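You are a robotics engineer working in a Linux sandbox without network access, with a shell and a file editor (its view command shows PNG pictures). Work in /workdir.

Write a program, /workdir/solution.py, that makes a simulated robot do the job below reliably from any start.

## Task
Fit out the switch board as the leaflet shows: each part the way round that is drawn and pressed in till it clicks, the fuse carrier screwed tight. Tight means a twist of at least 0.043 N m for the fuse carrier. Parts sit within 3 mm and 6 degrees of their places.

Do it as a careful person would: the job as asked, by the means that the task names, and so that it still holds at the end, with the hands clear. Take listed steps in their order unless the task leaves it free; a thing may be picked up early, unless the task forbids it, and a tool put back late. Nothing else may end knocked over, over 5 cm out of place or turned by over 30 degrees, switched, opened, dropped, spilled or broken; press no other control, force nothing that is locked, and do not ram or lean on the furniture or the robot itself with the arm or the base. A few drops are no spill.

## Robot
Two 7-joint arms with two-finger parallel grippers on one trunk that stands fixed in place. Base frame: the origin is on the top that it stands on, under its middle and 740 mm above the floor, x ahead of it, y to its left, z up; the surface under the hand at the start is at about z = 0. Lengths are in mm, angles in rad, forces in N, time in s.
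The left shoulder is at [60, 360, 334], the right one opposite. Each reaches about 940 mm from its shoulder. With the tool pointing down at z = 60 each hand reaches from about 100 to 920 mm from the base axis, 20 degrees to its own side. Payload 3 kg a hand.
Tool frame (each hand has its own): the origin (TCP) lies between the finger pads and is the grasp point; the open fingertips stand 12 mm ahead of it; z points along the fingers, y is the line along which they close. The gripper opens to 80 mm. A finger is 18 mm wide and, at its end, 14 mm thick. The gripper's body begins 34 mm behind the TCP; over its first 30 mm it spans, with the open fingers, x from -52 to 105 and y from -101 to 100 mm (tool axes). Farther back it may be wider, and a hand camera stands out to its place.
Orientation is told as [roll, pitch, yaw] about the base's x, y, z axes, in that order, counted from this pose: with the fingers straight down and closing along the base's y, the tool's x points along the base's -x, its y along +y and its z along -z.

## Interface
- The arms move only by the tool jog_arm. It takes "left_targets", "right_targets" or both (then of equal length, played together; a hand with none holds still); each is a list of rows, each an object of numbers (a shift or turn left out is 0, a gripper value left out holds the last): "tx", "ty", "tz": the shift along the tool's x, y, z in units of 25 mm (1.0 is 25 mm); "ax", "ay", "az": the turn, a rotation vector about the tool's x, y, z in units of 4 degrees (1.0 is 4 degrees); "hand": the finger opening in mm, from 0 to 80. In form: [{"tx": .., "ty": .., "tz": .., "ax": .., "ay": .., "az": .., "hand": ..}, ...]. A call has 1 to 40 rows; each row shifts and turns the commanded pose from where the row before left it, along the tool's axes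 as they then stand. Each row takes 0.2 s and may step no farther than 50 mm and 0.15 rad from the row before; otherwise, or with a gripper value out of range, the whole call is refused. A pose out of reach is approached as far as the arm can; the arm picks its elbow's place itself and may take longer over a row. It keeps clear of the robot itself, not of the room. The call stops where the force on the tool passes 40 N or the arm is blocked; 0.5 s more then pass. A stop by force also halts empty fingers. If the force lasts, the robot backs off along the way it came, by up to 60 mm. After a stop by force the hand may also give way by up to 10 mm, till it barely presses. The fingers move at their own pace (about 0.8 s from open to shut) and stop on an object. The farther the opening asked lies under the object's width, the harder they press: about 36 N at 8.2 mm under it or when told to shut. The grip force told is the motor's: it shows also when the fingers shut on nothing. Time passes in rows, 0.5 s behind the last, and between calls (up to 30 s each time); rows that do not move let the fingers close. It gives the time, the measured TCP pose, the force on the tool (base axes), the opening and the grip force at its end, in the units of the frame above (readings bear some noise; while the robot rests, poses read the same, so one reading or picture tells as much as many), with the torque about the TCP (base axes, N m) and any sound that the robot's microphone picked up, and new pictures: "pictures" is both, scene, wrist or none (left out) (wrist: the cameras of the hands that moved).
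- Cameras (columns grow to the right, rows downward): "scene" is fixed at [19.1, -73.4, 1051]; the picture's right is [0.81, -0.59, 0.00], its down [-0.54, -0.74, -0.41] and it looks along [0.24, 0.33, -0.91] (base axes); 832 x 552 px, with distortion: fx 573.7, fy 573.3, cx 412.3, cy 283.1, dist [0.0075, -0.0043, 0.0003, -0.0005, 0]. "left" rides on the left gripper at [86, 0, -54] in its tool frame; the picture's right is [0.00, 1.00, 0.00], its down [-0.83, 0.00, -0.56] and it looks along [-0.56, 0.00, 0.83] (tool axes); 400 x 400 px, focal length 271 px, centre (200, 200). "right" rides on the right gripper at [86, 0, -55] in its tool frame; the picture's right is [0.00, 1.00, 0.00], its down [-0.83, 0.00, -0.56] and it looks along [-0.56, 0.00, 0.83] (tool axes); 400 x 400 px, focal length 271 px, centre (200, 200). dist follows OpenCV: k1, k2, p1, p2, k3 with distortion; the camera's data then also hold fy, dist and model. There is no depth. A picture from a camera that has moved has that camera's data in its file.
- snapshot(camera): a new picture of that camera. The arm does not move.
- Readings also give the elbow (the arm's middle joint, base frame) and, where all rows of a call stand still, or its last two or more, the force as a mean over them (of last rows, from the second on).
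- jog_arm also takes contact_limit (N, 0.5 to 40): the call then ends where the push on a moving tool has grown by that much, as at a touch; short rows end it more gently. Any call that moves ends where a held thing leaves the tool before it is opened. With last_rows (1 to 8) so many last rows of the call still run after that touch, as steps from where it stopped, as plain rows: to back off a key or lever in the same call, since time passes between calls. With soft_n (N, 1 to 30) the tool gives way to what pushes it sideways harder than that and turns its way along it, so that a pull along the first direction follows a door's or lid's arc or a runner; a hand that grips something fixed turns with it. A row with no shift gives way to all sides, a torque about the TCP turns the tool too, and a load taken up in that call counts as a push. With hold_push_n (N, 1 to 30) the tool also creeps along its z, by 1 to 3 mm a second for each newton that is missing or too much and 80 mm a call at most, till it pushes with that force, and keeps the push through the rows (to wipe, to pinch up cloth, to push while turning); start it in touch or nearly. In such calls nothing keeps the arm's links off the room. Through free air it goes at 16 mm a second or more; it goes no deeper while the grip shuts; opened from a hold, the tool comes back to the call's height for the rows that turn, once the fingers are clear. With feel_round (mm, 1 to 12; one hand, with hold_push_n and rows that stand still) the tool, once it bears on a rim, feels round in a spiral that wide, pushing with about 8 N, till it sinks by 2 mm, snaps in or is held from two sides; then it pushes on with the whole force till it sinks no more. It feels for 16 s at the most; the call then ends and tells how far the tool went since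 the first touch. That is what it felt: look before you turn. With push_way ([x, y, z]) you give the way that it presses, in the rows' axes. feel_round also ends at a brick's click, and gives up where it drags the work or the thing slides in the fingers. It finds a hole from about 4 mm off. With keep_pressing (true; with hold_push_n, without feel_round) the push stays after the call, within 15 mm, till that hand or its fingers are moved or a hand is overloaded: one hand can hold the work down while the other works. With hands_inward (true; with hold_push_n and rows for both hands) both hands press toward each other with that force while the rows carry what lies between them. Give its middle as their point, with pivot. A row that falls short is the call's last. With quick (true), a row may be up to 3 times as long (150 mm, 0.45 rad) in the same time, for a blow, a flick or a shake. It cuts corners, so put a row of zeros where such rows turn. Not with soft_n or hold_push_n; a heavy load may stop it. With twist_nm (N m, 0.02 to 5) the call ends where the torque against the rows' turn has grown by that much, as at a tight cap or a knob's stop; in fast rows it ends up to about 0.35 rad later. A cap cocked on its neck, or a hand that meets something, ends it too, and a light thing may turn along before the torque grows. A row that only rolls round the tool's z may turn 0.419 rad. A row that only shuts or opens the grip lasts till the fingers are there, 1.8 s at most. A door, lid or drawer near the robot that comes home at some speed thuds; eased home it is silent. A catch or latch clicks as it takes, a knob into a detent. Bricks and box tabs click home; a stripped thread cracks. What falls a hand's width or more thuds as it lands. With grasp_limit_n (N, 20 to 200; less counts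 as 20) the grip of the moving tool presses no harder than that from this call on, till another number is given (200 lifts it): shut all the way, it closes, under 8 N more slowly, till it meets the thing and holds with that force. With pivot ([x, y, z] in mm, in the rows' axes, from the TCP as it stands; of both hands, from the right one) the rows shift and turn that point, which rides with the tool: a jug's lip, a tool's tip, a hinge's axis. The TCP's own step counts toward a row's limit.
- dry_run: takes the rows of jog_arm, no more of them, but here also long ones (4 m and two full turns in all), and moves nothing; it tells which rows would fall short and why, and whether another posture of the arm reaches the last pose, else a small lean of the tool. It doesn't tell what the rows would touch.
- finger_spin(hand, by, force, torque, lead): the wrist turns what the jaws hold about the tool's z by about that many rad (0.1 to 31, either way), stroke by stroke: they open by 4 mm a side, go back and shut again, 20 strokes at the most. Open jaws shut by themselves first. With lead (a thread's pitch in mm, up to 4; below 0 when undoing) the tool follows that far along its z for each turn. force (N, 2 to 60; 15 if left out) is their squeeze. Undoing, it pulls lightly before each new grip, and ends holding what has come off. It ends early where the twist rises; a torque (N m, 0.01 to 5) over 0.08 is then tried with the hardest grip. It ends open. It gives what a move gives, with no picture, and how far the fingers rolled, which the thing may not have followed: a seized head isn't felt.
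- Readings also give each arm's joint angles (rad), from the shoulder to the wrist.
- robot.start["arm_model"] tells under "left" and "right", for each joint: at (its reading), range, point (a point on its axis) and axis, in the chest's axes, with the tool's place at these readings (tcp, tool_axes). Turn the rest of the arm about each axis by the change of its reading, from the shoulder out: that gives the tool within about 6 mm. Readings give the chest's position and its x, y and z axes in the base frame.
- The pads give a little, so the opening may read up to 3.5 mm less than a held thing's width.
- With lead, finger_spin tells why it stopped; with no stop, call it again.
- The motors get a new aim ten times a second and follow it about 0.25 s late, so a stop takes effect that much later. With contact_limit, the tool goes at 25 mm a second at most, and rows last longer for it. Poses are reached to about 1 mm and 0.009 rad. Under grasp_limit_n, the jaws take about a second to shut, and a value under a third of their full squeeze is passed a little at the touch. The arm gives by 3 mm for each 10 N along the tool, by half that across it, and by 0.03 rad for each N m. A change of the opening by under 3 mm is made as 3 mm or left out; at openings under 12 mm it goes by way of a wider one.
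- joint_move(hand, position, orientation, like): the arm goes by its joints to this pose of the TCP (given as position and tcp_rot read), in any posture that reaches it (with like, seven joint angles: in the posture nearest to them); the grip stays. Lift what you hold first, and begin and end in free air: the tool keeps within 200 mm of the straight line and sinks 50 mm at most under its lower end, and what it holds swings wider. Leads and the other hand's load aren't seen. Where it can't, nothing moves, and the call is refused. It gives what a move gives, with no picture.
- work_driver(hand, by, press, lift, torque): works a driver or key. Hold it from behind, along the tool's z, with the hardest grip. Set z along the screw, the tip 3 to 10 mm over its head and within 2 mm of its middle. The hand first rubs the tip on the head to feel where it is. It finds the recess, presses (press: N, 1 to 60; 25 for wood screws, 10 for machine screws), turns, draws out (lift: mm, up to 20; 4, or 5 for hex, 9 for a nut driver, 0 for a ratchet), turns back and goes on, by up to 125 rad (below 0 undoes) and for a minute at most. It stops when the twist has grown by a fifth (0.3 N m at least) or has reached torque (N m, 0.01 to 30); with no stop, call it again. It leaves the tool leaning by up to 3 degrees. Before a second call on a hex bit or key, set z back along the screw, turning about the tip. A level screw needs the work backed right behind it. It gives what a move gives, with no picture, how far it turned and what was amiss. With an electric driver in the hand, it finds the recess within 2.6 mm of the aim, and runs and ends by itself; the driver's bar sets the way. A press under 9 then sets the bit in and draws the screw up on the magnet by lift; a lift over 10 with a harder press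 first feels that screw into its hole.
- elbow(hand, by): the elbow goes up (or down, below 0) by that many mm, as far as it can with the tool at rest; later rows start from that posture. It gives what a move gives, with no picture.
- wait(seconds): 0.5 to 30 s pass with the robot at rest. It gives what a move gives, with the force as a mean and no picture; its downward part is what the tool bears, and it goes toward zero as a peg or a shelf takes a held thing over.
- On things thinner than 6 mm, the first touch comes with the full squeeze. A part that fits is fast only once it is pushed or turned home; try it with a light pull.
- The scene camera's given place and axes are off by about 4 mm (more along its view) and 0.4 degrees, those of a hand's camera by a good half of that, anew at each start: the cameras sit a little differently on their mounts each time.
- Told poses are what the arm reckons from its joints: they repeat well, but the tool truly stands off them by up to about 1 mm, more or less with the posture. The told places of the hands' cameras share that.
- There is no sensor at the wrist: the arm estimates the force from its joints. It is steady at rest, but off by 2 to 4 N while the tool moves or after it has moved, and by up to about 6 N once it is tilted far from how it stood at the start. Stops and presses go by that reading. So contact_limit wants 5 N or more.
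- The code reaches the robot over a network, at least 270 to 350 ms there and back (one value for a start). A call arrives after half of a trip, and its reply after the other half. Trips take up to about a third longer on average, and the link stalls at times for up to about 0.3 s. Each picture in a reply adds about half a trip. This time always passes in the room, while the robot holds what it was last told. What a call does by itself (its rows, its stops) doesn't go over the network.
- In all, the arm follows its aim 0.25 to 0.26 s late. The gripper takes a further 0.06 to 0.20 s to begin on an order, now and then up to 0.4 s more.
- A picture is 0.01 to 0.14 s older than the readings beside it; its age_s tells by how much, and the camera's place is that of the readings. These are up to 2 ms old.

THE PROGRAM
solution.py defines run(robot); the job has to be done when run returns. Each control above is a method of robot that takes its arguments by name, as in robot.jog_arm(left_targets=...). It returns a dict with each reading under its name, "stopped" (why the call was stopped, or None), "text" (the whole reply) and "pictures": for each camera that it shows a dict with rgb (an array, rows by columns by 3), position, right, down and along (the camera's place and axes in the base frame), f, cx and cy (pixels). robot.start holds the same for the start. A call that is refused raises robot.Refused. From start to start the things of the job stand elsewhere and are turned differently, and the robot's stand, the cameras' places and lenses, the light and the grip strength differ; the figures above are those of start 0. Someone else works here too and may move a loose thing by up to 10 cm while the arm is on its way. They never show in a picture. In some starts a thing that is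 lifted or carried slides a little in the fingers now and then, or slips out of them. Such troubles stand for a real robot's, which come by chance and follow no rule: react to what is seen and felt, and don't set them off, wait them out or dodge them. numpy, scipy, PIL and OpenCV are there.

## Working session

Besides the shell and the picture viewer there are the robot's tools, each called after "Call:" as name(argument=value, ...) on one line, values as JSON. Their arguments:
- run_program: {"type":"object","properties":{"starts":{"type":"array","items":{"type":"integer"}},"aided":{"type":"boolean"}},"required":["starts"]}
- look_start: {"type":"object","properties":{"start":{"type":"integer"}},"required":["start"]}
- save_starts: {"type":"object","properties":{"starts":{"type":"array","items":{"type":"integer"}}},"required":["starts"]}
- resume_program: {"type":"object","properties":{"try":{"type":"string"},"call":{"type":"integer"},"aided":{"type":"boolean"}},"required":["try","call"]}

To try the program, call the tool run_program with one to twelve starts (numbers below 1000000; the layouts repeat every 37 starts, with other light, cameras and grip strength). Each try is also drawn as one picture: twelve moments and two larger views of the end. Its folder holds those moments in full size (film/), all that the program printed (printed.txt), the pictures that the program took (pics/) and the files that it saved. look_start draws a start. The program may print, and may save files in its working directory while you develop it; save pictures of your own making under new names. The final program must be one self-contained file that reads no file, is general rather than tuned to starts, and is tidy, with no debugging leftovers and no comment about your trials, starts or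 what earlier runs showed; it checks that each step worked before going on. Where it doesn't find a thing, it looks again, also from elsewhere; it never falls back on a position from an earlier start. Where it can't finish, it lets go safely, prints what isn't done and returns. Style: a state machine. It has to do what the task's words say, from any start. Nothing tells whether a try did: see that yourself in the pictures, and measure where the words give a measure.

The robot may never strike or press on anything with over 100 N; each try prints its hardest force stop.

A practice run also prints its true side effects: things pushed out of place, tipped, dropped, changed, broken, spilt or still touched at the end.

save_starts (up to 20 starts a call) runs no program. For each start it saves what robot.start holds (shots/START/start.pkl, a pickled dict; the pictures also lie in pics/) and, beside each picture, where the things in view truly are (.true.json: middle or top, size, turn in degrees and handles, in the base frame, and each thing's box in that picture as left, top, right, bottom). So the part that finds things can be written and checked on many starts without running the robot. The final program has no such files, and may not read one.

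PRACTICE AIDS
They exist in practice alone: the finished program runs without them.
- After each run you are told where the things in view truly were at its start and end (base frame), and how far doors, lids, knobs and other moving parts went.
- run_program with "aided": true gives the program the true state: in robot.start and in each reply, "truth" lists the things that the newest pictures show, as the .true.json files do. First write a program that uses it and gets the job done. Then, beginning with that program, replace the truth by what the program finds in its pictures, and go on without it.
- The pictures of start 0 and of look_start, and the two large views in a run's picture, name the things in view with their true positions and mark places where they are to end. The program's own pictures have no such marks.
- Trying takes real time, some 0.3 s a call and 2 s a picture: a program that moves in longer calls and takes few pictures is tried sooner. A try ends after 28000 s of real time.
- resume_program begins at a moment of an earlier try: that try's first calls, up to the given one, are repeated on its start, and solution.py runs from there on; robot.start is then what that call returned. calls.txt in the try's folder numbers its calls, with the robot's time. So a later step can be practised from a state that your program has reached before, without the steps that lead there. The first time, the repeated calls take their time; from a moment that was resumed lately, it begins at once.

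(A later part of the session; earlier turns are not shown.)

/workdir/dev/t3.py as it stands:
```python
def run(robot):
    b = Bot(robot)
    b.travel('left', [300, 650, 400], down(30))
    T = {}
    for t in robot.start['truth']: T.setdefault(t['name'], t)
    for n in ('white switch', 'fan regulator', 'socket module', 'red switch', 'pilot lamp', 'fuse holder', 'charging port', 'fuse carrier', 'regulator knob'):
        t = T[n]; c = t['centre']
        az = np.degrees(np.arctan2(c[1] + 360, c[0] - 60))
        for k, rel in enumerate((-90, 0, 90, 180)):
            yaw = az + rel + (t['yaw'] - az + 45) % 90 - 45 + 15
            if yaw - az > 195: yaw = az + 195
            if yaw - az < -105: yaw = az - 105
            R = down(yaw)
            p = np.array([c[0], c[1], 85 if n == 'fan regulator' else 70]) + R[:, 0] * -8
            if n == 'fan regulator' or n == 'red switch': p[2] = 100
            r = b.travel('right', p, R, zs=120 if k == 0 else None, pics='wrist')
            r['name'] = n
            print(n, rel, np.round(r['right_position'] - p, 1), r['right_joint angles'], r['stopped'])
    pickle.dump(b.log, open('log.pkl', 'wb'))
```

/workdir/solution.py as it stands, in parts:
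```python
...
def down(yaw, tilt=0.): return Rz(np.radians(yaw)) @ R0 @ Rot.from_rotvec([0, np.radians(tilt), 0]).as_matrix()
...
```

```bash
cd /workdir; d=$(ls -d runs/* | tail -1); cut -c1-260 $d/printed.txt | head -14; python3 -c "
import pickle,cv2,numpy as np
L=pickle.load(open('$d/log.pkl','rb'))
ims=[cv2.resize(list(r['pictures'].values())[0]['rgb'][::-1,::-1,::-1],(320,320),interpolation=cv2.INTER_AREA) for r in L]
ims=ims[:8]+ims[9:]
cv2.imwrite('tmp/a.png',np.vstack([np.hstack(ims[i:i+5]) for i in (0,5,10)]))
"
```

```text
jm left [300 550 400] e [0.] q [-0.67 -0.82 -0.    2.61  0.    1.35  0.03] dq [ 0.02 -0.   -0.02  0.   -0.01 -0.01  0.01] dp [-0.5  0.5 -0.1] dt 1.9 None
jm right [ 387. -105.   85.] e [0.] q [ 0.66  0.16 -0.    2.67 -0.    0.31 -1.57] dq [-0.06  0.    0.06 -0.   -0.03 -0.    0.03] dp [ 0.6  0.2 -0.3] dt 3.9 None
grip {'stopped': None, 'clock': 7.1, 'position': [386.0, -104.9, 84.4], 'tcp_rot': [0.002, 0.002, 2.232], 'force': [-1.5, 1.1, 0.4], 'mean force': [-1.38, 1.13, 0.48], 'wrist_torque': [-0.27, -0.1, 0.13], 'gripper_width': 61.9, 'gripper_force': 0.0}
down {'stopped': None, 'clock': 9.4, 'position': [387.2, -105.2, 15.4], 'tcp_rot': [0.002, 0.0, 2.232], 'force': [-0.1, -1.4, -0.4], 'wrist_torque': [0.1, 0.09, 0.19], 'gripper_width': 61.9, 'gripper_force': 0.0}
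grip {'stopped': None, 'clock': 11.9, 'position': [387.0, -105.3, 15.7], 'tcp_rot': [0.0, 0.0, 2.232], 'force': [-0.5, -1.3, -0.4], 'mean force': [-0.31, -1.51, -0.38], 'wrist_torque': [0.09, 0.08, 0.19], 'gripper_width': 39.2, 'gripper_force': 42.6}
jm right [420. -15. 140.] e [0.] q [ 0.58  0.17  0.11  2.48  1.67  0.57 -2.41] dq [-0.02 -0.    0.02 -0.   -0.   -0.    0.  ] dp [0.1 0.1 0.4] dt 3.8 None
[ 0.         -0.65605903 -0.75470958] [0.         0.65605903 0.75470958]
jm left [420.  39. 195.] e [0.] q [ 0.68 -0.02 -0.02  2.56  1.39  0.56 -2.13] dq [-0.1  0.   0.1 -0.   0.  -0.   0. ] dp [ 0.  -0.1 -0.6] dt 4.6 None
grip {'stopped': None, 'clock': 23.8, 'position': [420.1, 38.8, 194.4], 'tcp_rot': [0.0, -0.714, -1.569], 'force': [-1.9, -0.7, 0.5], 'mean force': [-1.92, -0.83, 0.6], 'wrist_torque': [0.17, -0.13, 0.21], 'gripper_width': 64.1, 'gripper_force': 0.0}
every row is in reach
in {'stopped': None, 'clock': 28.0, 'position': [420.5, 5.6, 156.6], 'tcp_rot': [0.003, -0.721, -1.582], 'force': [-2.0, -0.1, 0.7], 'wrist_torque': [0.1, -0.25, 0.14], 'gripper_width': 64.1, 'gripper_force': 0.0}
grip {'stopped': None, 'clock': 31.0, 'position': [420.2, 5.8, 156.7], 'tcp_rot': [0.002, -0.721, -1.578], 'force': [-2.5, -0.3, 1.2], 'mean force': [-2.34, -0.31, 1.01], 'wrist_torque': [0.04, -0.27, 0.11], 'gripper_width': 45.1, 'gripper_force': 43.6}
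both {'stopped': None, 'clock': 31.0, 'position': [420.1, -15.0, 140.3], 'tcp_rot': [0.002, -0.783, 1.568], 'force': [-1.6, -1.1, 0.0], 'mean force': [-1.84, -0.99, 0.15], 'wrist_torque': [0.08, -0.21, -0.12], 'gripper_width': 39.2, 'gripper_force': 42.1}
grip {'stopped': None, 'clock': 32.9, 'position': [420.1, -15.0, 140.2], 'tcp_rot': [0.002, -0.783, 1.568], 'force': [-2.3, -0.9, 0.4], 'mean force': [-2.11, -0.91, 0.33], 'wrist_torque': [0.02, -0.21, -0.11], 'gripper_width': 62.2, 'gripper_force': 0.1}
```

View /workdir/tmp/a.png

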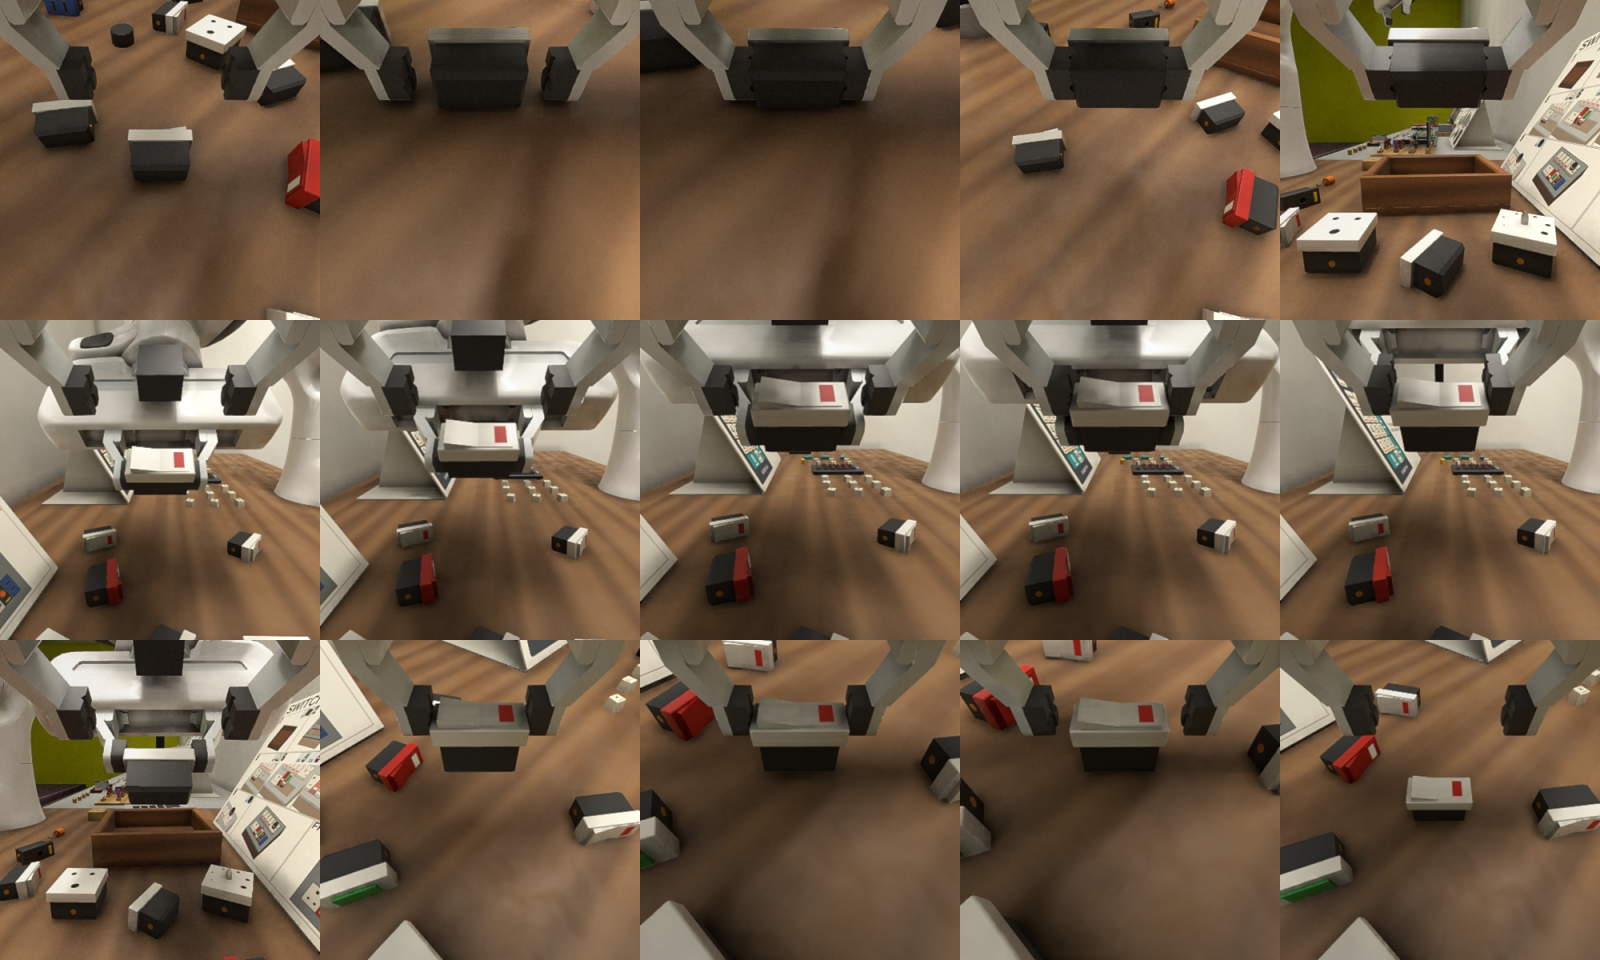

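```bash
cd /workdir
mkdir -p src; cat > src/00_head.py <<'E'
"""Fits out the modular switch board with two arms, as its leaflet shows.

Lengths are in mm, angles in rad, poses are 4 x 4 matrices in the base frame.
"""
import itertools

import cv2
import numpy as np
from scipy.spatial import ConvexHull
from scipy.spatial.transform import Rotation

# ----------------------------------------------------------------------------
# Geometry
# ----------------------------------------------------------------------------

X, Y, Z = np.eye(3)
DEG = np.pi / 180


def shift(x=0.0, y=0.0, z=0.0):
    pose = np.eye(4)
    pose[:3, 3] = x, y, z
    return pose


def turn(axis, angle=1.0):
    pose = np.eye(4)
    pose[:3, :3] = Rotation.from_rotvec(np.multiply(axis, angle)).as_matrix()
    return pose


def frame(x, y, z, origin=(0, 0, 0)):
    pose = np.eye(4)
    pose[:3] = np.column_stack([x, y, z, origin])
    pose[:3, :3] = Rotation.from_matrix(pose[:3, :3]).as_matrix()
    return pose


inv = np.linalg.inv


def apply(pose, points):
    return np.asarray(points, float) @ pose[:3, :3].T + pose[:3, 3]


def norm(vectors):
    return np.linalg.norm(vectors, axis=-1)


def unit(vectors):
    return vectors / np.maximum(norm(vectors), 1e-9)[..., None]


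def twist(start, end):
    """Shift and rotation vector from one pose to another, in the first one's axes."""
    step = inv(start) @ end
    return np.r_[step[:3, 3], Rotation.from_matrix(step[:3, :3]).as_rotvec()]


def moved(pose, step):
    return pose @ shift(*step[:3]) @ turn(step[3:])


def raised(pose, height):
    return shift(z=height) @ pose


def gap(a, b):
    return norm(a[:3, 3] - b[:3, 3])


E
cat > src/10_parts.py <<'E'
# ----------------------------------------------------------------------------
# Shapes of the parts. A part's z points out of the board, its y the way of the
# plate's arrow. The origin lies in the face on which the part comes to rest.
# ----------------------------------------------------------------------------

def prism(outline, z0, z1):
    return np.array([(x, y, z) for z in (z0, z1) for x, y in outline], float)


def block(width, length, z0, z1, x=0.0, y=0.0):
    corners = itertools.product((x - width / 2, x + width / 2), (y - length / 2, y + length / 2))
    return prism(list(corners), z0, z1)


def disc(diameter, z0, z1, x=0.0, y=0.0, sides=16):
    angles = np.arange(sides) * 2 * np.pi / sides
    return prism(np.c_[x + diameter / 2 * np.cos(angles), y + diameter / 2 * np.sin(angles)], z0, z1)


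class Shape:
    """A union of coloured convex solids, with points sampled along its edges."""

    def __init__(self, solids, spacing=2.0):
        self.solids = solids
        self.colours = np.array([colour for _, colour in solids] + ["table"])
        self.corners = np.vstack([points for points, _ in solids])
        self.low, self.high = self.corners.min(0), self.corners.max(0)
        self.middle = (self.low + self.high) / 2
        hulls = [ConvexHull(points) for points, _ in solids]
        planes = [np.unique(hull.equations.round(5) + 0.0, axis=0) for hull in hulls]
        self.first = np.cumsum([0] + [len(p) for p in planes[:-1]])
        self.planes = np.vstack(planes)
        self.edges = self.sample_edges(hulls, spacing)

    def sample_edges(self, hulls, spacing):
        """Rows of point, tangent and the two faces' normals; seams are left out."""
        rows = []
        for hull in hulls:
            for i, j in np.ndindex(hull.neighbors.shape):
                n1, n2 = hull.equations[[i, hull.neighbors[i, j]], :3]
                a, b = hull.points[np.delete(hull.simplices[i], j)]
                if i < hull.neighbors[i, j] and n1 @ n2 < 0.9999 and norm(b - a) > 0.3:
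                    count = max(1, int(norm(b - a) / spacing))
                    rows += [np.r_[a + (b - a) * (k + 0.5) / count, unit(b - a), n1, n2] for k in range(count)]
        rows = np.array(rows).reshape(-1, 4, 3)
        point, _, n1, n2 = rows.transpose(1, 0, 2)
        own = self.colour_at(point - 0.02 * (n1 + n2))
        beside = [self.colour_at(point + 0.02 * way) for way in (n1 - n2, n2 - n1)]
        return rows[(beside[0] != own) & (beside[1] != own)]

    def colour_at(self, points):
        depth = np.maximum.reduceat(points @ self.planes[:, :3].T + self.planes[:, 3], self.first, axis=1)
        return self.colours[np.where(depth.min(1) < 0, depth.argmin(1), -1)]

    def cast(self, eye, rays):
        """How many ray lengths from the eye each ray meets the shape, and the colour there."""
        rate = rays @ self.planes[:, :3].T
        rate[abs(rate) < 1e-9] = 1e-9
        reach = -(self.planes[:, :3] @ eye + self.planes[:, 3]) / rate
        enter = np.maximum.reduceat(np.where(rate < 0, reach, 0), self.first, axis=1)
        leave = np.minimum.reduceat(np.where(rate > 0, reach, np.inf), self.first, axis=1)
        enter[enter >= leave] = np.inf
        nearest = enter.min(1)
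        return nearest, self.colours[np.where(np.isfinite(nearest), enter.argmin(1), -1)]


PITCH, ROW = 23.0, 36.0
FLANGE, FLANGE_LENGTH = 8.0, 45.6
BODY, BODY_LENGTH = 24.0, 39.6
PLATE_SIZE, PLATE_THICK, RIM = (184.0, 160.0), 8.0, 8.0
BOX_HEIGHT, WALL = 50.0, 12.0
PRINT = 0.1


def module(units, colour, *details):
    width = units * PITCH - 3.6
    body = np.vstack([block(width, BODY_LENGTH, 3 - BODY, 0), block(width - 4, BODY_LENGTH, -BODY, 3 - BODY)])
    return Shape([(body, "dark"), (block(units * PITCH - 0.4, FLANGE_LENGTH, 0, FLANGE), colour), *details])


def switch(colour, mark):
    wedge = np.vstack([block(18, 20, FLANGE, FLANGE + 1, y=10), [(-9, 20, FLANGE + 4), (9, 20, FLANGE + 4)]])
    return module(1, colour, (wedge, colour), (block(18, 20, FLANGE, FLANGE + 1, y=-10), colour),
                  (block(13, 7, FLANGE + 1, FLANGE + 1 + PRINT, y=-13), mark))


def dot(diameter, x, y):
    return disc(diameter, FLANGE, FLANGE + PRINT, x, y, sides=12), "dark"


def label(width, length, y, colour):
    return block(width, length, FLANGE, FLANGE + PRINT, y=y), colour


def walls(width, length, thick, z0, z1, colour):
    return ([(block(width, thick, z0, z1, y=s * (length - thick) / 2), colour) for s in (-1, 1)]
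            + [(block(thick, length - 2 * thick, z0, z1, x=s * (width - thick) / 2), colour) for s in (-1, 1)])


def grid_plate():
    width, length = PLATE_SIZE
    slot, rib, z0 = 40.4, 2.8, -PLATE_THICK
    side = width / 2 - 3 * PITCH + rib / 2
    border = length / 2 - ROW - slot / 2
    bars = [block(width, 2 * ROW - slot, z0, 0)]
    for s in (-1, 1):
        bars.append(block(width, border, z0, 0, y=s * (length - border) / 2))
        bars += [block(side, slot, z0, 0, x=e * (width - side) / 2, y=s * ROW) for e in (-1, 1)]
        bars += [block(rib, slot, z0, 0, x=s * k * PITCH, y=s * ROW) for k in (-2, -1, 0, 1)]
    arrow = [prism([(-8, -1), (8, -1), (0, 7)], 0, PRINT), block(7, 6, 0, PRINT, y=-4)]
    rim = walls(width - 2 * WALL - 1, length - 2 * WALL - 1, 4, z0 - RIM, z0, "grey")
    return Shape(rim + [(bar, "grey") for bar in bars] + [(part, "red") for part in arrow], spacing=4.0)


SHAPES = {
    "back box": Shape([(block(*PLATE_SIZE, 0, 6), "wood")] + walls(*PLATE_SIZE, WALL, 6, BOX_HEIGHT, "wood"),
                      spacing=5.0),
    "grid plate": grid_plate(),
    "white switch": switch("white", "red"),
    "red switch": switch("red", "white"),
    "pilot lamp": module(1, "white", (block(13, 28, FLANGE, FLANGE + 2), "green")),
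    "fuse holder": module(1, "dark", dot(6, 0, 0), label(14, 5, -17, "yellow")),
    "charging port": module(1, "blue", label(13, 4, 8, "dark"), label(13, 4, -8, "dark")),
    "socket": module(2, "white", dot(7.5, 0, 11), dot(5.5, -9.5, -11), dot(5.5, 9.5, -11)),
    "fan regulator": module(2, "white", (disc(6, FLANGE, FLANGE + 8), "steel"),
                            *[dot(1.6 + 0.66 * k, 18 * np.cos((215 - 50 * k) * DEG), 18 * np.sin((215 - 50 * k) * DEG))
                              for k in range(6)]),
    "fuse carrier": Shape([(disc(5, -20, -15), "steel"), (disc(5, -4, 0), "steel"), (disc(16, 0, 15), "orange")]),
    "knob": Shape([(disc(27.6, 0, 16), "dark")]),
    "fuse stand": Shape([(block(40, 40, 0, 24), "tan"), (disc(6, 24, 24 + PRINT), "dark")]),
}


E
cat > dev/geo.py <<'E'
import pickle,sys
exec(open('src/00_head.py').read()); exec(open('src/10_parts.py').read())
np.set_printoptions(suppress=True,linewidth=220,precision=2)
class V:
    def __init__(s,p):
        s.told=frame(p['right'],p['down'],p['along'],p['position']); s.rgb=p['rgb']
        s.im=cv2.GaussianBlur(p['rgb'].astype(np.float32),(0,0),0.7)
def proj(C,P):
    c=apply(inv(C),P); return c[:,:2]/c[:,2:]*271+199.5,c
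def meas(sh,T,v,C,k):
    eye=apply(inv(T),C[:3,3]); p,t,n1,n2=sh.edges.transpose(1,0,2); ray=p-eye; u=unit(ray)
    a,b=-(u*n1).sum(1),-(u*n2).sum(1)
    ok=((a>0)!=(b>0))|((a>0.1)&(b>0.1)&((n1*n2).sum(1)<0.7))
    ok&=sh.cast(eye,ray)[0]>1-0.15/norm(ray)
    P=apply(T,p); px,c=proj(C,P); tt=unit(proj(C,apply(T,p+t*.1))[0]-px); n=np.c_[-tt[:,1],tt[:,0]]
    ok&=(px.min(1)>5)&(px.max(1)<395)&((px[:,1]<278)|(abs(px[:,0]-200)<85))
    i=np.flatnonzero(ok); px,c,n,tt,P=px[i],c[i],n[i],tt[i],P[i]
    s=np.arange(-k-1,k+1.01,0.5)
    prof=sum(cv2.remap(v.im,(px[:,None]+n[:,None]*s[:,None]+tt[:,None]*o).astype(np.float32),None,cv2.INTER_LINEAR) for o in (-1,0,1))/3
    g=norm(prof[:,2:]-prof[:,:-2]); s=s[1:-1]
    pk=(g[:,1:-1]>=g[:,:-2])&(g[:,1:-1]>g[:,2:]); j=(g[:,1:-1]*pk*np.exp(-(s[1:-1]/k)**2)).argmax(1)+1; r=np.arange(len(j))
    a,b,cc=g[r,j-1],g[r,j],g[r,j+1]; d=s[j]+0.25*(a-cc)/np.minimum(a-2*b+cc,-1e-6)
    w=np.clip(b/15,0,1)**2*pk[r,j-1]
    gc=np.c_[n,-(n*c[:,:2]).sum(1)/c[:,2]]*271/c[:,2:]
    return i,np.clip(d,-k,k),w,gc,c
def lying(t,sh):
    n=t['name']; c=np.array(t['centre']); R=turn(Z,t['yaw']*DEG)@turn(Y,-t['tilt']*DEG)
    return shift(*c)@R@shift(*-sh.middle)
def bundle(items,names,ks=(7,5,4,3,2,2,1.5,1.5),free=True):
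    cam=np.eye(4); off={n:np.zeros(len(SHAPES[n].planes)) for n in names}
    for it,k in enumerate(ks):
        base={}; N=6+6*len(items)
        for n in names: base[n]=N; N+=len(off[n])
        H=np.zeros((N,N)); B=np.zeros(N); tot=[]
        for m,I in enumerate(items):
            sh=SHAPES[I['n']]
            p,t,n1,n2=sh.edges.transpose(1,0,2)
            pl=[(abs(p@sh.planes[:,:3].T+sh.planes[:,3])+norm(nn[:,None]-sh.planes[:,:3])).argmin(1) for nn in (n1,n2)]
            Mi=inv(np.stack([n1,n2,t],1))
            for v in I['v']:
                C=v.told@cam; i,d,w,gc,c=meas(sh,I['T'],v,C,k)
                go=gc@C[:3,:3].T@I['T'][:3,:3]; J=np.zeros((len(i),N))
                J[:,:6]=-np.c_[gc,np.cross(c,gc)]; J[:,6+6*m:12+6*m]=np.c_[go,np.cross(p[i],go)]
                for e in (0,1): J[np.arange(len(i)),base[I['n']]+pl[e][i]]+=(go*Mi[i,:,e]).sum(1)
                res=d-J[:,base[I['n']]:base[I['n']]+len(off[I['n']])]@off[I['n']]
                w=w/(1+(res/(0.25*k))**2); H+=J.T@(J*w[:,None])/0.5**2; B+=J.T@(w*d)/0.25; tot+=list(abs(res[w>0.2]))
        pr=np.r_[[1/3**2]*3,[1/0.005**2]*3,np.tile([.01,.01,.01,300,300,10],len(items)),np.full(N-6-6*len(items),1. if free and it>2 else 1e6)]
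        B[:6]-=pr[:6]*twist(np.eye(4),cam)
        x=np.linalg.solve(H+np.diag(pr),B); cam=moved(cam,x[:6])
        for m,I in enumerate(items): I['T']=moved(I['T'],x[6+6*m:12+6*m])
        for n in names: off[n]=x[base[n]:base[n]+len(off[n])]
    print('cam',twist(np.eye(4),cam)*[1,1,1,57,57,57],'med',np.median(tot))
    return cam,off,{n:np.diag(H)[base[n]:base[n]+len(off[n])] for n in names}
def overlay(I,v,cam,size=400):
    sh=SHAPES[I['n']]; C=v.told@cam; i=meas(sh,I['T'],v,C,2)[0]; px=proj(C,apply(I['T'],sh.edges[i,0]))[0]
    m=(px.min(0)+px.max(0))/2; s=size/(np.ptp(px,axis=0).max()+10); A=np.array([[-s,0,size/2+m[0]*s],[0,-s,size/2+m[1]*s]])
    im=cv2.warpAffine(np.clip(v.rgb[...,::-1]*1.4,0,255).astype(np.uint8),A,(size,size),flags=cv2.INTER_CUBIC)
    for q in px@A[:,:2].T+A[:,2]: cv2.circle(im,tuple(int(round(a)) for a in q),1,(255,255,0),-1)
    return im
def report(n,off,info,maxp=12):
    sh=SHAPES[n]; ends=list(sh.first[1:])+[len(sh.planes)]
    for a,b,col in zip(sh.first,ends,sh.colours):
        P=sh.planes[a:b]; o=off[n][a:b]; w=info[n][a:b]
        if b-a>maxp:
            sd=abs(P[:,2])<.1; A=np.c_[np.ones(sd.sum()),P[sd,:2]]*np.sqrt(w[sd,None]+1e-3)
            x=np.linalg.lstsq(A,(o-P[:,3])[sd]*np.sqrt(w[sd]+1e-3),rcond=None)[0]; print('  ',col,'dia %.2f at %.2f %.2f'%(2*x[0],x[1],x[2]),end=' '); P,o,w=P[~sd],o[~sd],w[~sd]
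        else: print('  ',col,end=' ')
        print(' '.join('%s%.2f'%(''.join(('-' if v<0 else '+')+c for v,c in zip(p[:3],'xyz') if abs(v)>.05)+':',d-p[3]) for p,d,ww in zip(P,o,w) if ww>30))
if __name__=='__main__':
    L=pickle.load(open('runs/006_start1/log.pkl','rb')); items=[]
    NM={'socket module':'socket','regulator knob':'knob'}
    for j in range(0,36,4):
        r=L[j+1]; t=min([t for t in r['truth'] if t['name']==r['name']],key=lambda t:norm(np.array(t['centre'][:2])-r['right_position'][:2]))
        n=NM.get(r['name'],r['name']); items.append(dict(n=n,T=lying(t,SHAPES[n]),v=[V(q['pictures']['right']) for q in L[j+(n=='charging port'):j+4]]))
    names=[I['n'] for I in items]; cam,off,info=bundle(items,names)
    for I in items:
        print(I['n'],apply(I['T'],SHAPES[I['n']].middle),'zaxis',I['T'][:3,2]); report(I['n'],off,info)
    ims=[overlay(I,I['v'][k],cam,320) for I,k in zip(items+items[:1],(2,1,1,1,0,2,0,0,0,1))]
    cv2.imwrite('tmp/a.png',np.vstack([np.hstack(ims[:5]),np.hstack(ims[5:])]))
E
time python3 dev/geo.py
```

```text
cam [ 0.35  3.03 -4.73  0.23 -0.15  0.12] med 0.13036993038710248
white switch [257.43  82.84  14.75] zaxis [0.98 0.18 0.07]
   dark -y:19.65 -z:23.81 +z:-0.96 +y:20.10 +x-z:19.38 +x:9.83
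   white -x:11.20 -y:22.73 +z:8.08 +y:22.91 +x:11.00
   white -x:9.42 -y+z:9.15 +y:19.34 +x:9.45
   white +z:9.09
   red -y:15.86 -z:-9.31 +z:9.27 +y:-9.11 +x:6.82
fan regulator [491.64  52.81  23.77] zaxis [-0.  0.  1.]
   dark -x:21.73 -x-z:29.60 -y:19.82 +y:19.72 +x:21.56
   white -x:22.97 -y:22.94 -z:1.48 +z:7.59 +y:22.89 +x:22.99
   steel dia 5.98 at 0.00 -0.06 -z:-8.37 +z:15.34
   dark dia 1.46 at -15.08 -10.53 +z:8.38
   dark dia 1.85 at -17.73 4.69 
   dark dia 2.47 at -7.74 16.57 
   dark dia 3.27 at 7.80 16.57 
   dark dia 4.04 at 17.77 4.66 
   dark dia 4.84 at 15.06 -10.57 
socket [338.67  50.45  19.74] zaxis [-0. -0.  1.]
   dark -x:21.57 -y:20.08 -z:22.33 +y:19.13 +x-z:29.60 +x:21.67
   white -x:23.02 -y:23.54 -z:1.08 +z:7.43 +y:22.18 +x:22.97
   dark dia 7.40 at 0.01 11.06 -z:-8.27 +z:8.26
   dark dia 5.24 at -9.65 -10.83 
   dark dia 5.22 at 9.64 -10.84 
red switch [480.54 -48.36  14.31] zaxis [-0.97 -0.22  0.07]
   dark -y:20.11 -z:23.58 +z:-0.88 +y:19.81 +x-z:19.65 +x:10.14
   red -y:22.92 -z:0.86 +z:8.17 +y:22.56 +x:11.25
   red -x:9.45 -y+z:9.23 +y:19.54 +x:9.18
   red +z:9.13
   white -y:16.36 -z:-9.30 +z:9.43 +y:-9.07
pilot lamp [416.72  33.22  14.24] zaxis [-0.87  0.49  0.07]
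   dark -x:9.65 -y:20.04 -z:23.36 +z:-0.53 +y:19.82 +x-z:19.78 +x:10.20
   white -x:10.40 -y:22.89 -z:0.75 +z:8.49 +y:22.70 +x:11.22
   green -x:7.53 -y:13.63 -z:-7.90 +z:10.04 +y:14.04 +x:5.75
fuse holder [225.16 164.26  14.11] zaxis [ 0.85 -0.53  0.07]
   dark -x-z:19.53 -y:20.04 -z:23.57 +y:19.79 +x-z:19.54 +x:10.35
   dark -x:11.03 -y:22.75 +z:8.12 +y:22.63 +x:11.35
   dark dia 6.47 at 0.04 0.02 -z:-8.25 +z:8.02
   yellow +y:-14.56
charging port [111.82  27.17  14.64] zaxis [ 0.44 -0.9   0.07]
   dark -y:19.62 -z:24.16 +y:19.44 +x-z:19.44 +x:10.54
   blue -x:11.06 -y:22.45 -z:0.81 +z:8.14 +y:22.74 +x:11.33
   dark -x:6.45 -y:-6.33 -z:-8.36 +z:8.38 +y:10.27 +x:6.16
   dark -y:10.32 +y:-6.40
fuse carrier [218.68 249.65  12.02] zaxis [ 0.23  0.97 -0.  ]
   steel dia 4.30 at 0.27 -0.12 -z:19.81 +z:-14.81
   steel dia 4.90 at -0.00 -0.00 -z:3.97 +z:-0.14
   orange dia 15.80 at -0.37 0.15 -z:-0.14 +z:14.59
knob [236.17  13.96  11.06] zaxis [-0.    0.01  1.  ]
   dark dia 26.78 at 0.00 -0.01 -z:-0.52 +z:15.47
real	0m1.435s
user	0m2.181s
sys	0m0.226s
```

View /workdir/tmp/a.png

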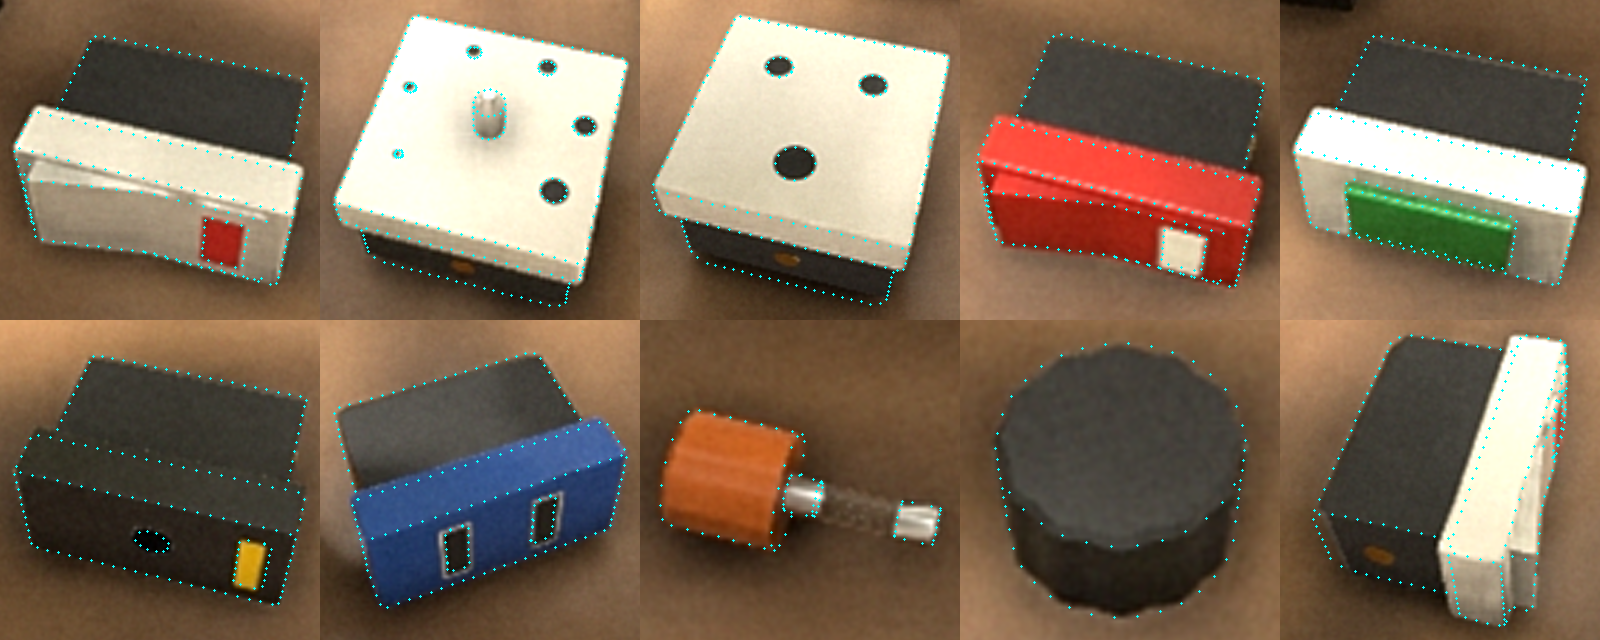

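```bash
cd /workdir; cat > dev/geo2.py <<'E'
exec(open('dev/geo.py').read().split("if __name__")[0])
L=pickle.load(open('runs/005_start1/log.pkl','rb'))
vs={i:V(L[i]['pictures']['left']) for i in range(6,16)}
items=[dict(n='grid plate',T=shift(418,426,16)@turn(Z,10*DEG),v=[vs[6],vs[7]]),
 dict(n='grid plate',T=shift(418,426,16)@turn(Z,10*DEG),v=[vs[8]]),
 dict(n='grid plate',T=shift(418,426,16)@turn(Z,10*DEG),v=[vs[9]]),
 dict(n='back box',T=shift(412,217,0)@turn(Z,4*DEG),v=[vs[11],vs[12],vs[15]]),
 dict(n='fuse stand',T=shift(263,385,0),v=[vs[8],vs[9]])]
names=['grid plate','back box','fuse stand']
cam,off,info=bundle(items,names,ks=(10,8,7,5,4,3,2,2,1.5,1.5))
for I in items: print(I['n'],I['T'][:3,3],I['T'][:3,2])
for n in names: report(n,off,info)
ims=[overlay(items[a],items[a]['v'][b],cam,500) for a,b in ((0,0),(0,1),(2,0),(3,0),(3,1),(4,1))]
cv2.imwrite('tmp/a.png',np.vstack([np.hstack(ims[:3]),np.hstack(ims[3:])]))
E
python3 dev/geo2.py
```

```text
cam [-3.86 -4.07 -7.54 -0.02  0.3  -0.41] med 0.11997524981581861
grid plate [417.92 424.16  16.26] [-0.  0.  1.]
grid plate [417.24 419.78  18.04] [0.01 0.04 1.  ]
grid plate [410.13 419.08  21.68] [0.03 0.04 1.  ]
back box [404.77 215.07   7.15] [0.01 0.01 1.  ]
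fuse stand [260.98 382.84   1.27] [ 0.   -0.03  1.  ]
   grey -z:16.63
   grey 
   grey 
   grey 
   grey -x:91.41 -y:16.73 -z:7.79 +z:-0.03 +y:16.70 +x:91.21
   grey -y:79.35 +y:-56.43
   grey +x:-68.26
   grey -x:-67.98
   grey -x:-44.62 +x:48.19
   grey -x:-21.42 +x:24.86
   grey -x:1.93 +x:1.62
   grey -x:25.14 +x:-22.24
   grey -y:-56.58 +y:79.41
   grey 
   grey 
   grey -x:48.34 +x:-44.96
   grey 
   grey 
   grey 
   red 
   red 
   wood -x:92.09 -z:-0.89 +x:91.41
   wood +z:49.11 +y:-67.63
   wood 
   wood 
   wood -x:-81.10
   tan -y:19.30 +z:23.89 +y:19.59 +x:20.49
   dark dia 5.79 at 0.42 0.15 
```

View /workdir/tmp/a.png

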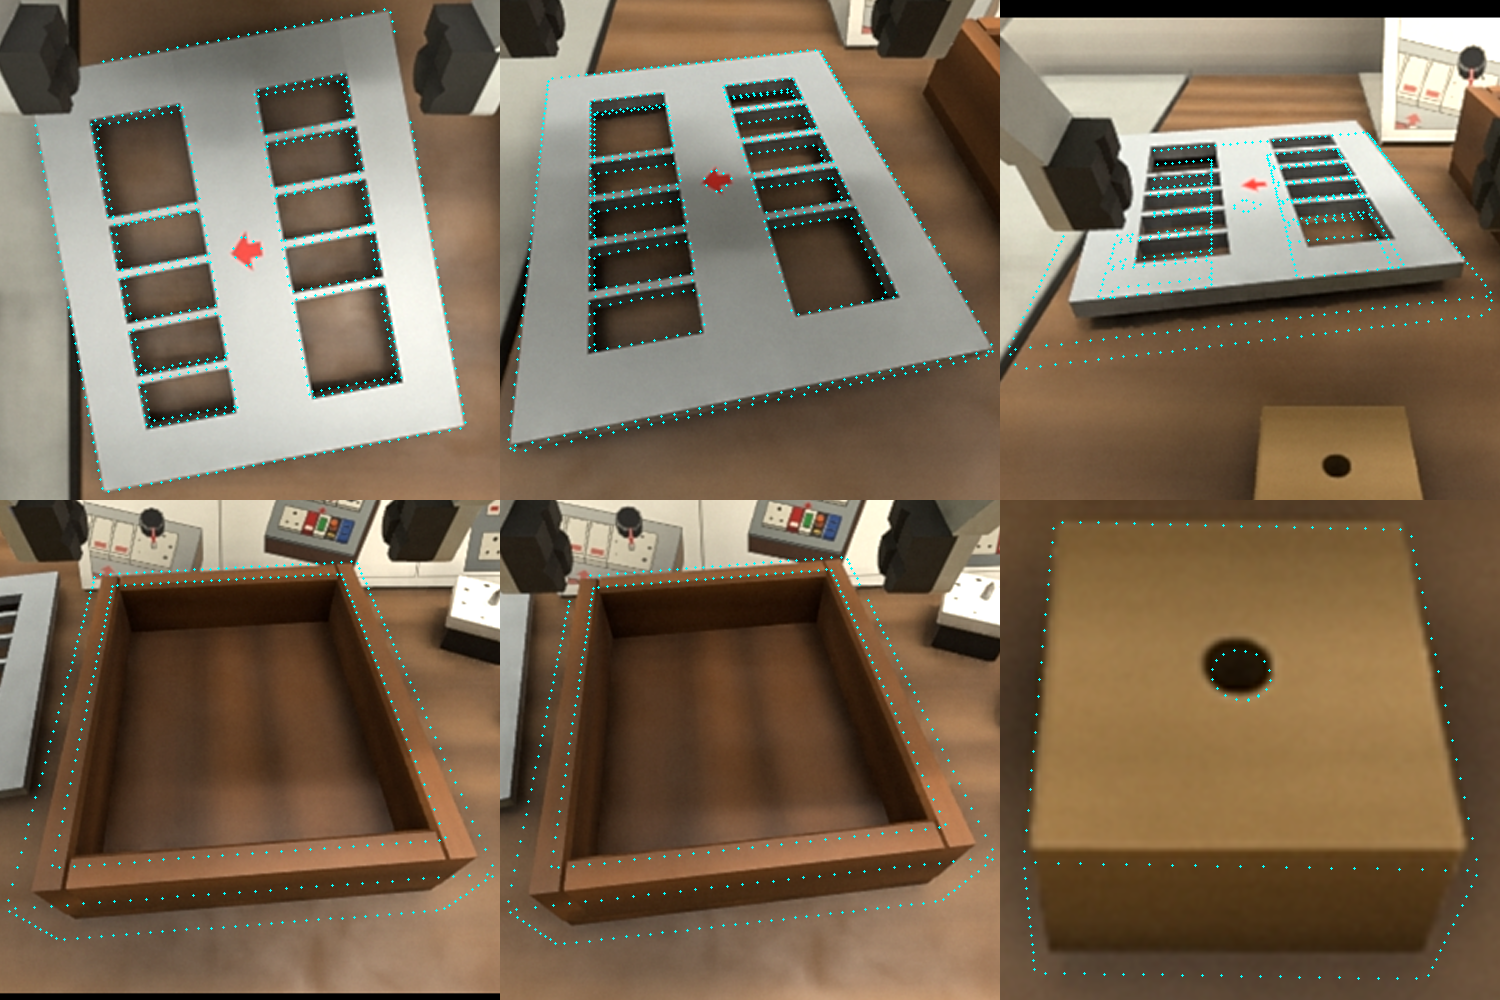

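```bash
cd /workdir; sed -i 's/np.tile(\[.01,.01,.01,300,300,10\],len(items))/np.tile([.01,.01,1e4,1e8,1e8,10] if UP else [.01,.01,.01,300,300,10],len(items))/' dev/geo.py; sed -i 's/^class V:/UP=False\nclass V:/' dev/geo.py
sed -i "s/^L=pickle/UP=True\nL=pickle/; s/T=shift(418,426,16)@turn(Z,10\*DEG),v=\[vs\[8\]\]/T=shift(448,421,16)@turn(Z,10*DEG),v=[vs[8]]/; s/T=shift(418,426,16)@turn(Z,10\*DEG),v=\[vs\[9\]\]/T=shift(448,421,16)@turn(Z,10*DEG),v=[vs[9]]/" dev/geo2.py; python3 dev/geo2.py | grep -v '^ *[a-z]* $'
```

```text
cam [-5.52 -3.27 -8.26  0.14  0.25 -0.07] med 0.12549497144634414
grid plate [418.06 422.3   15.99] [-0. -0.  1.]
grid plate [446.85 416.09  15.94] [0. 0. 1.]
grid plate [446.9  416.22  15.96] [ 0. -0.  1.]
back box [403.11 212.02   0.12] [-0. -0.  1.]
fuse stand [254.25 380.57  -0.02] [-0. -0.  1.]
   grey -z:15.06
   grey -x:91.61 -y:16.79 -z:7.62 +z:0.30 +y:16.79 +x:91.69
   grey -y:79.62 +y:-56.60
   grey +x:-68.33
   grey -x:-68.35
   grey -x:-44.87 +x:48.37
   grey -x:-21.64 +x:25.10
   grey -x:1.86 +x:1.76
   grey -x:25.15 +x:-21.62
   grey -y:-56.76 +y:79.70
   grey -x:48.43 +x:-44.96
   red -x+y:4.86 -y:1.38 +z:0.70
   wood -x:91.54 -y:79.68 +y:79.79 +x:91.29
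   wood +z:49.78 +y:-69.41
   wood -y:-69.32
   tan -x:20.20 -y:19.67 +z:24.34 +y:19.74
   dark dia 5.85 at 0.05 -0.03 
```

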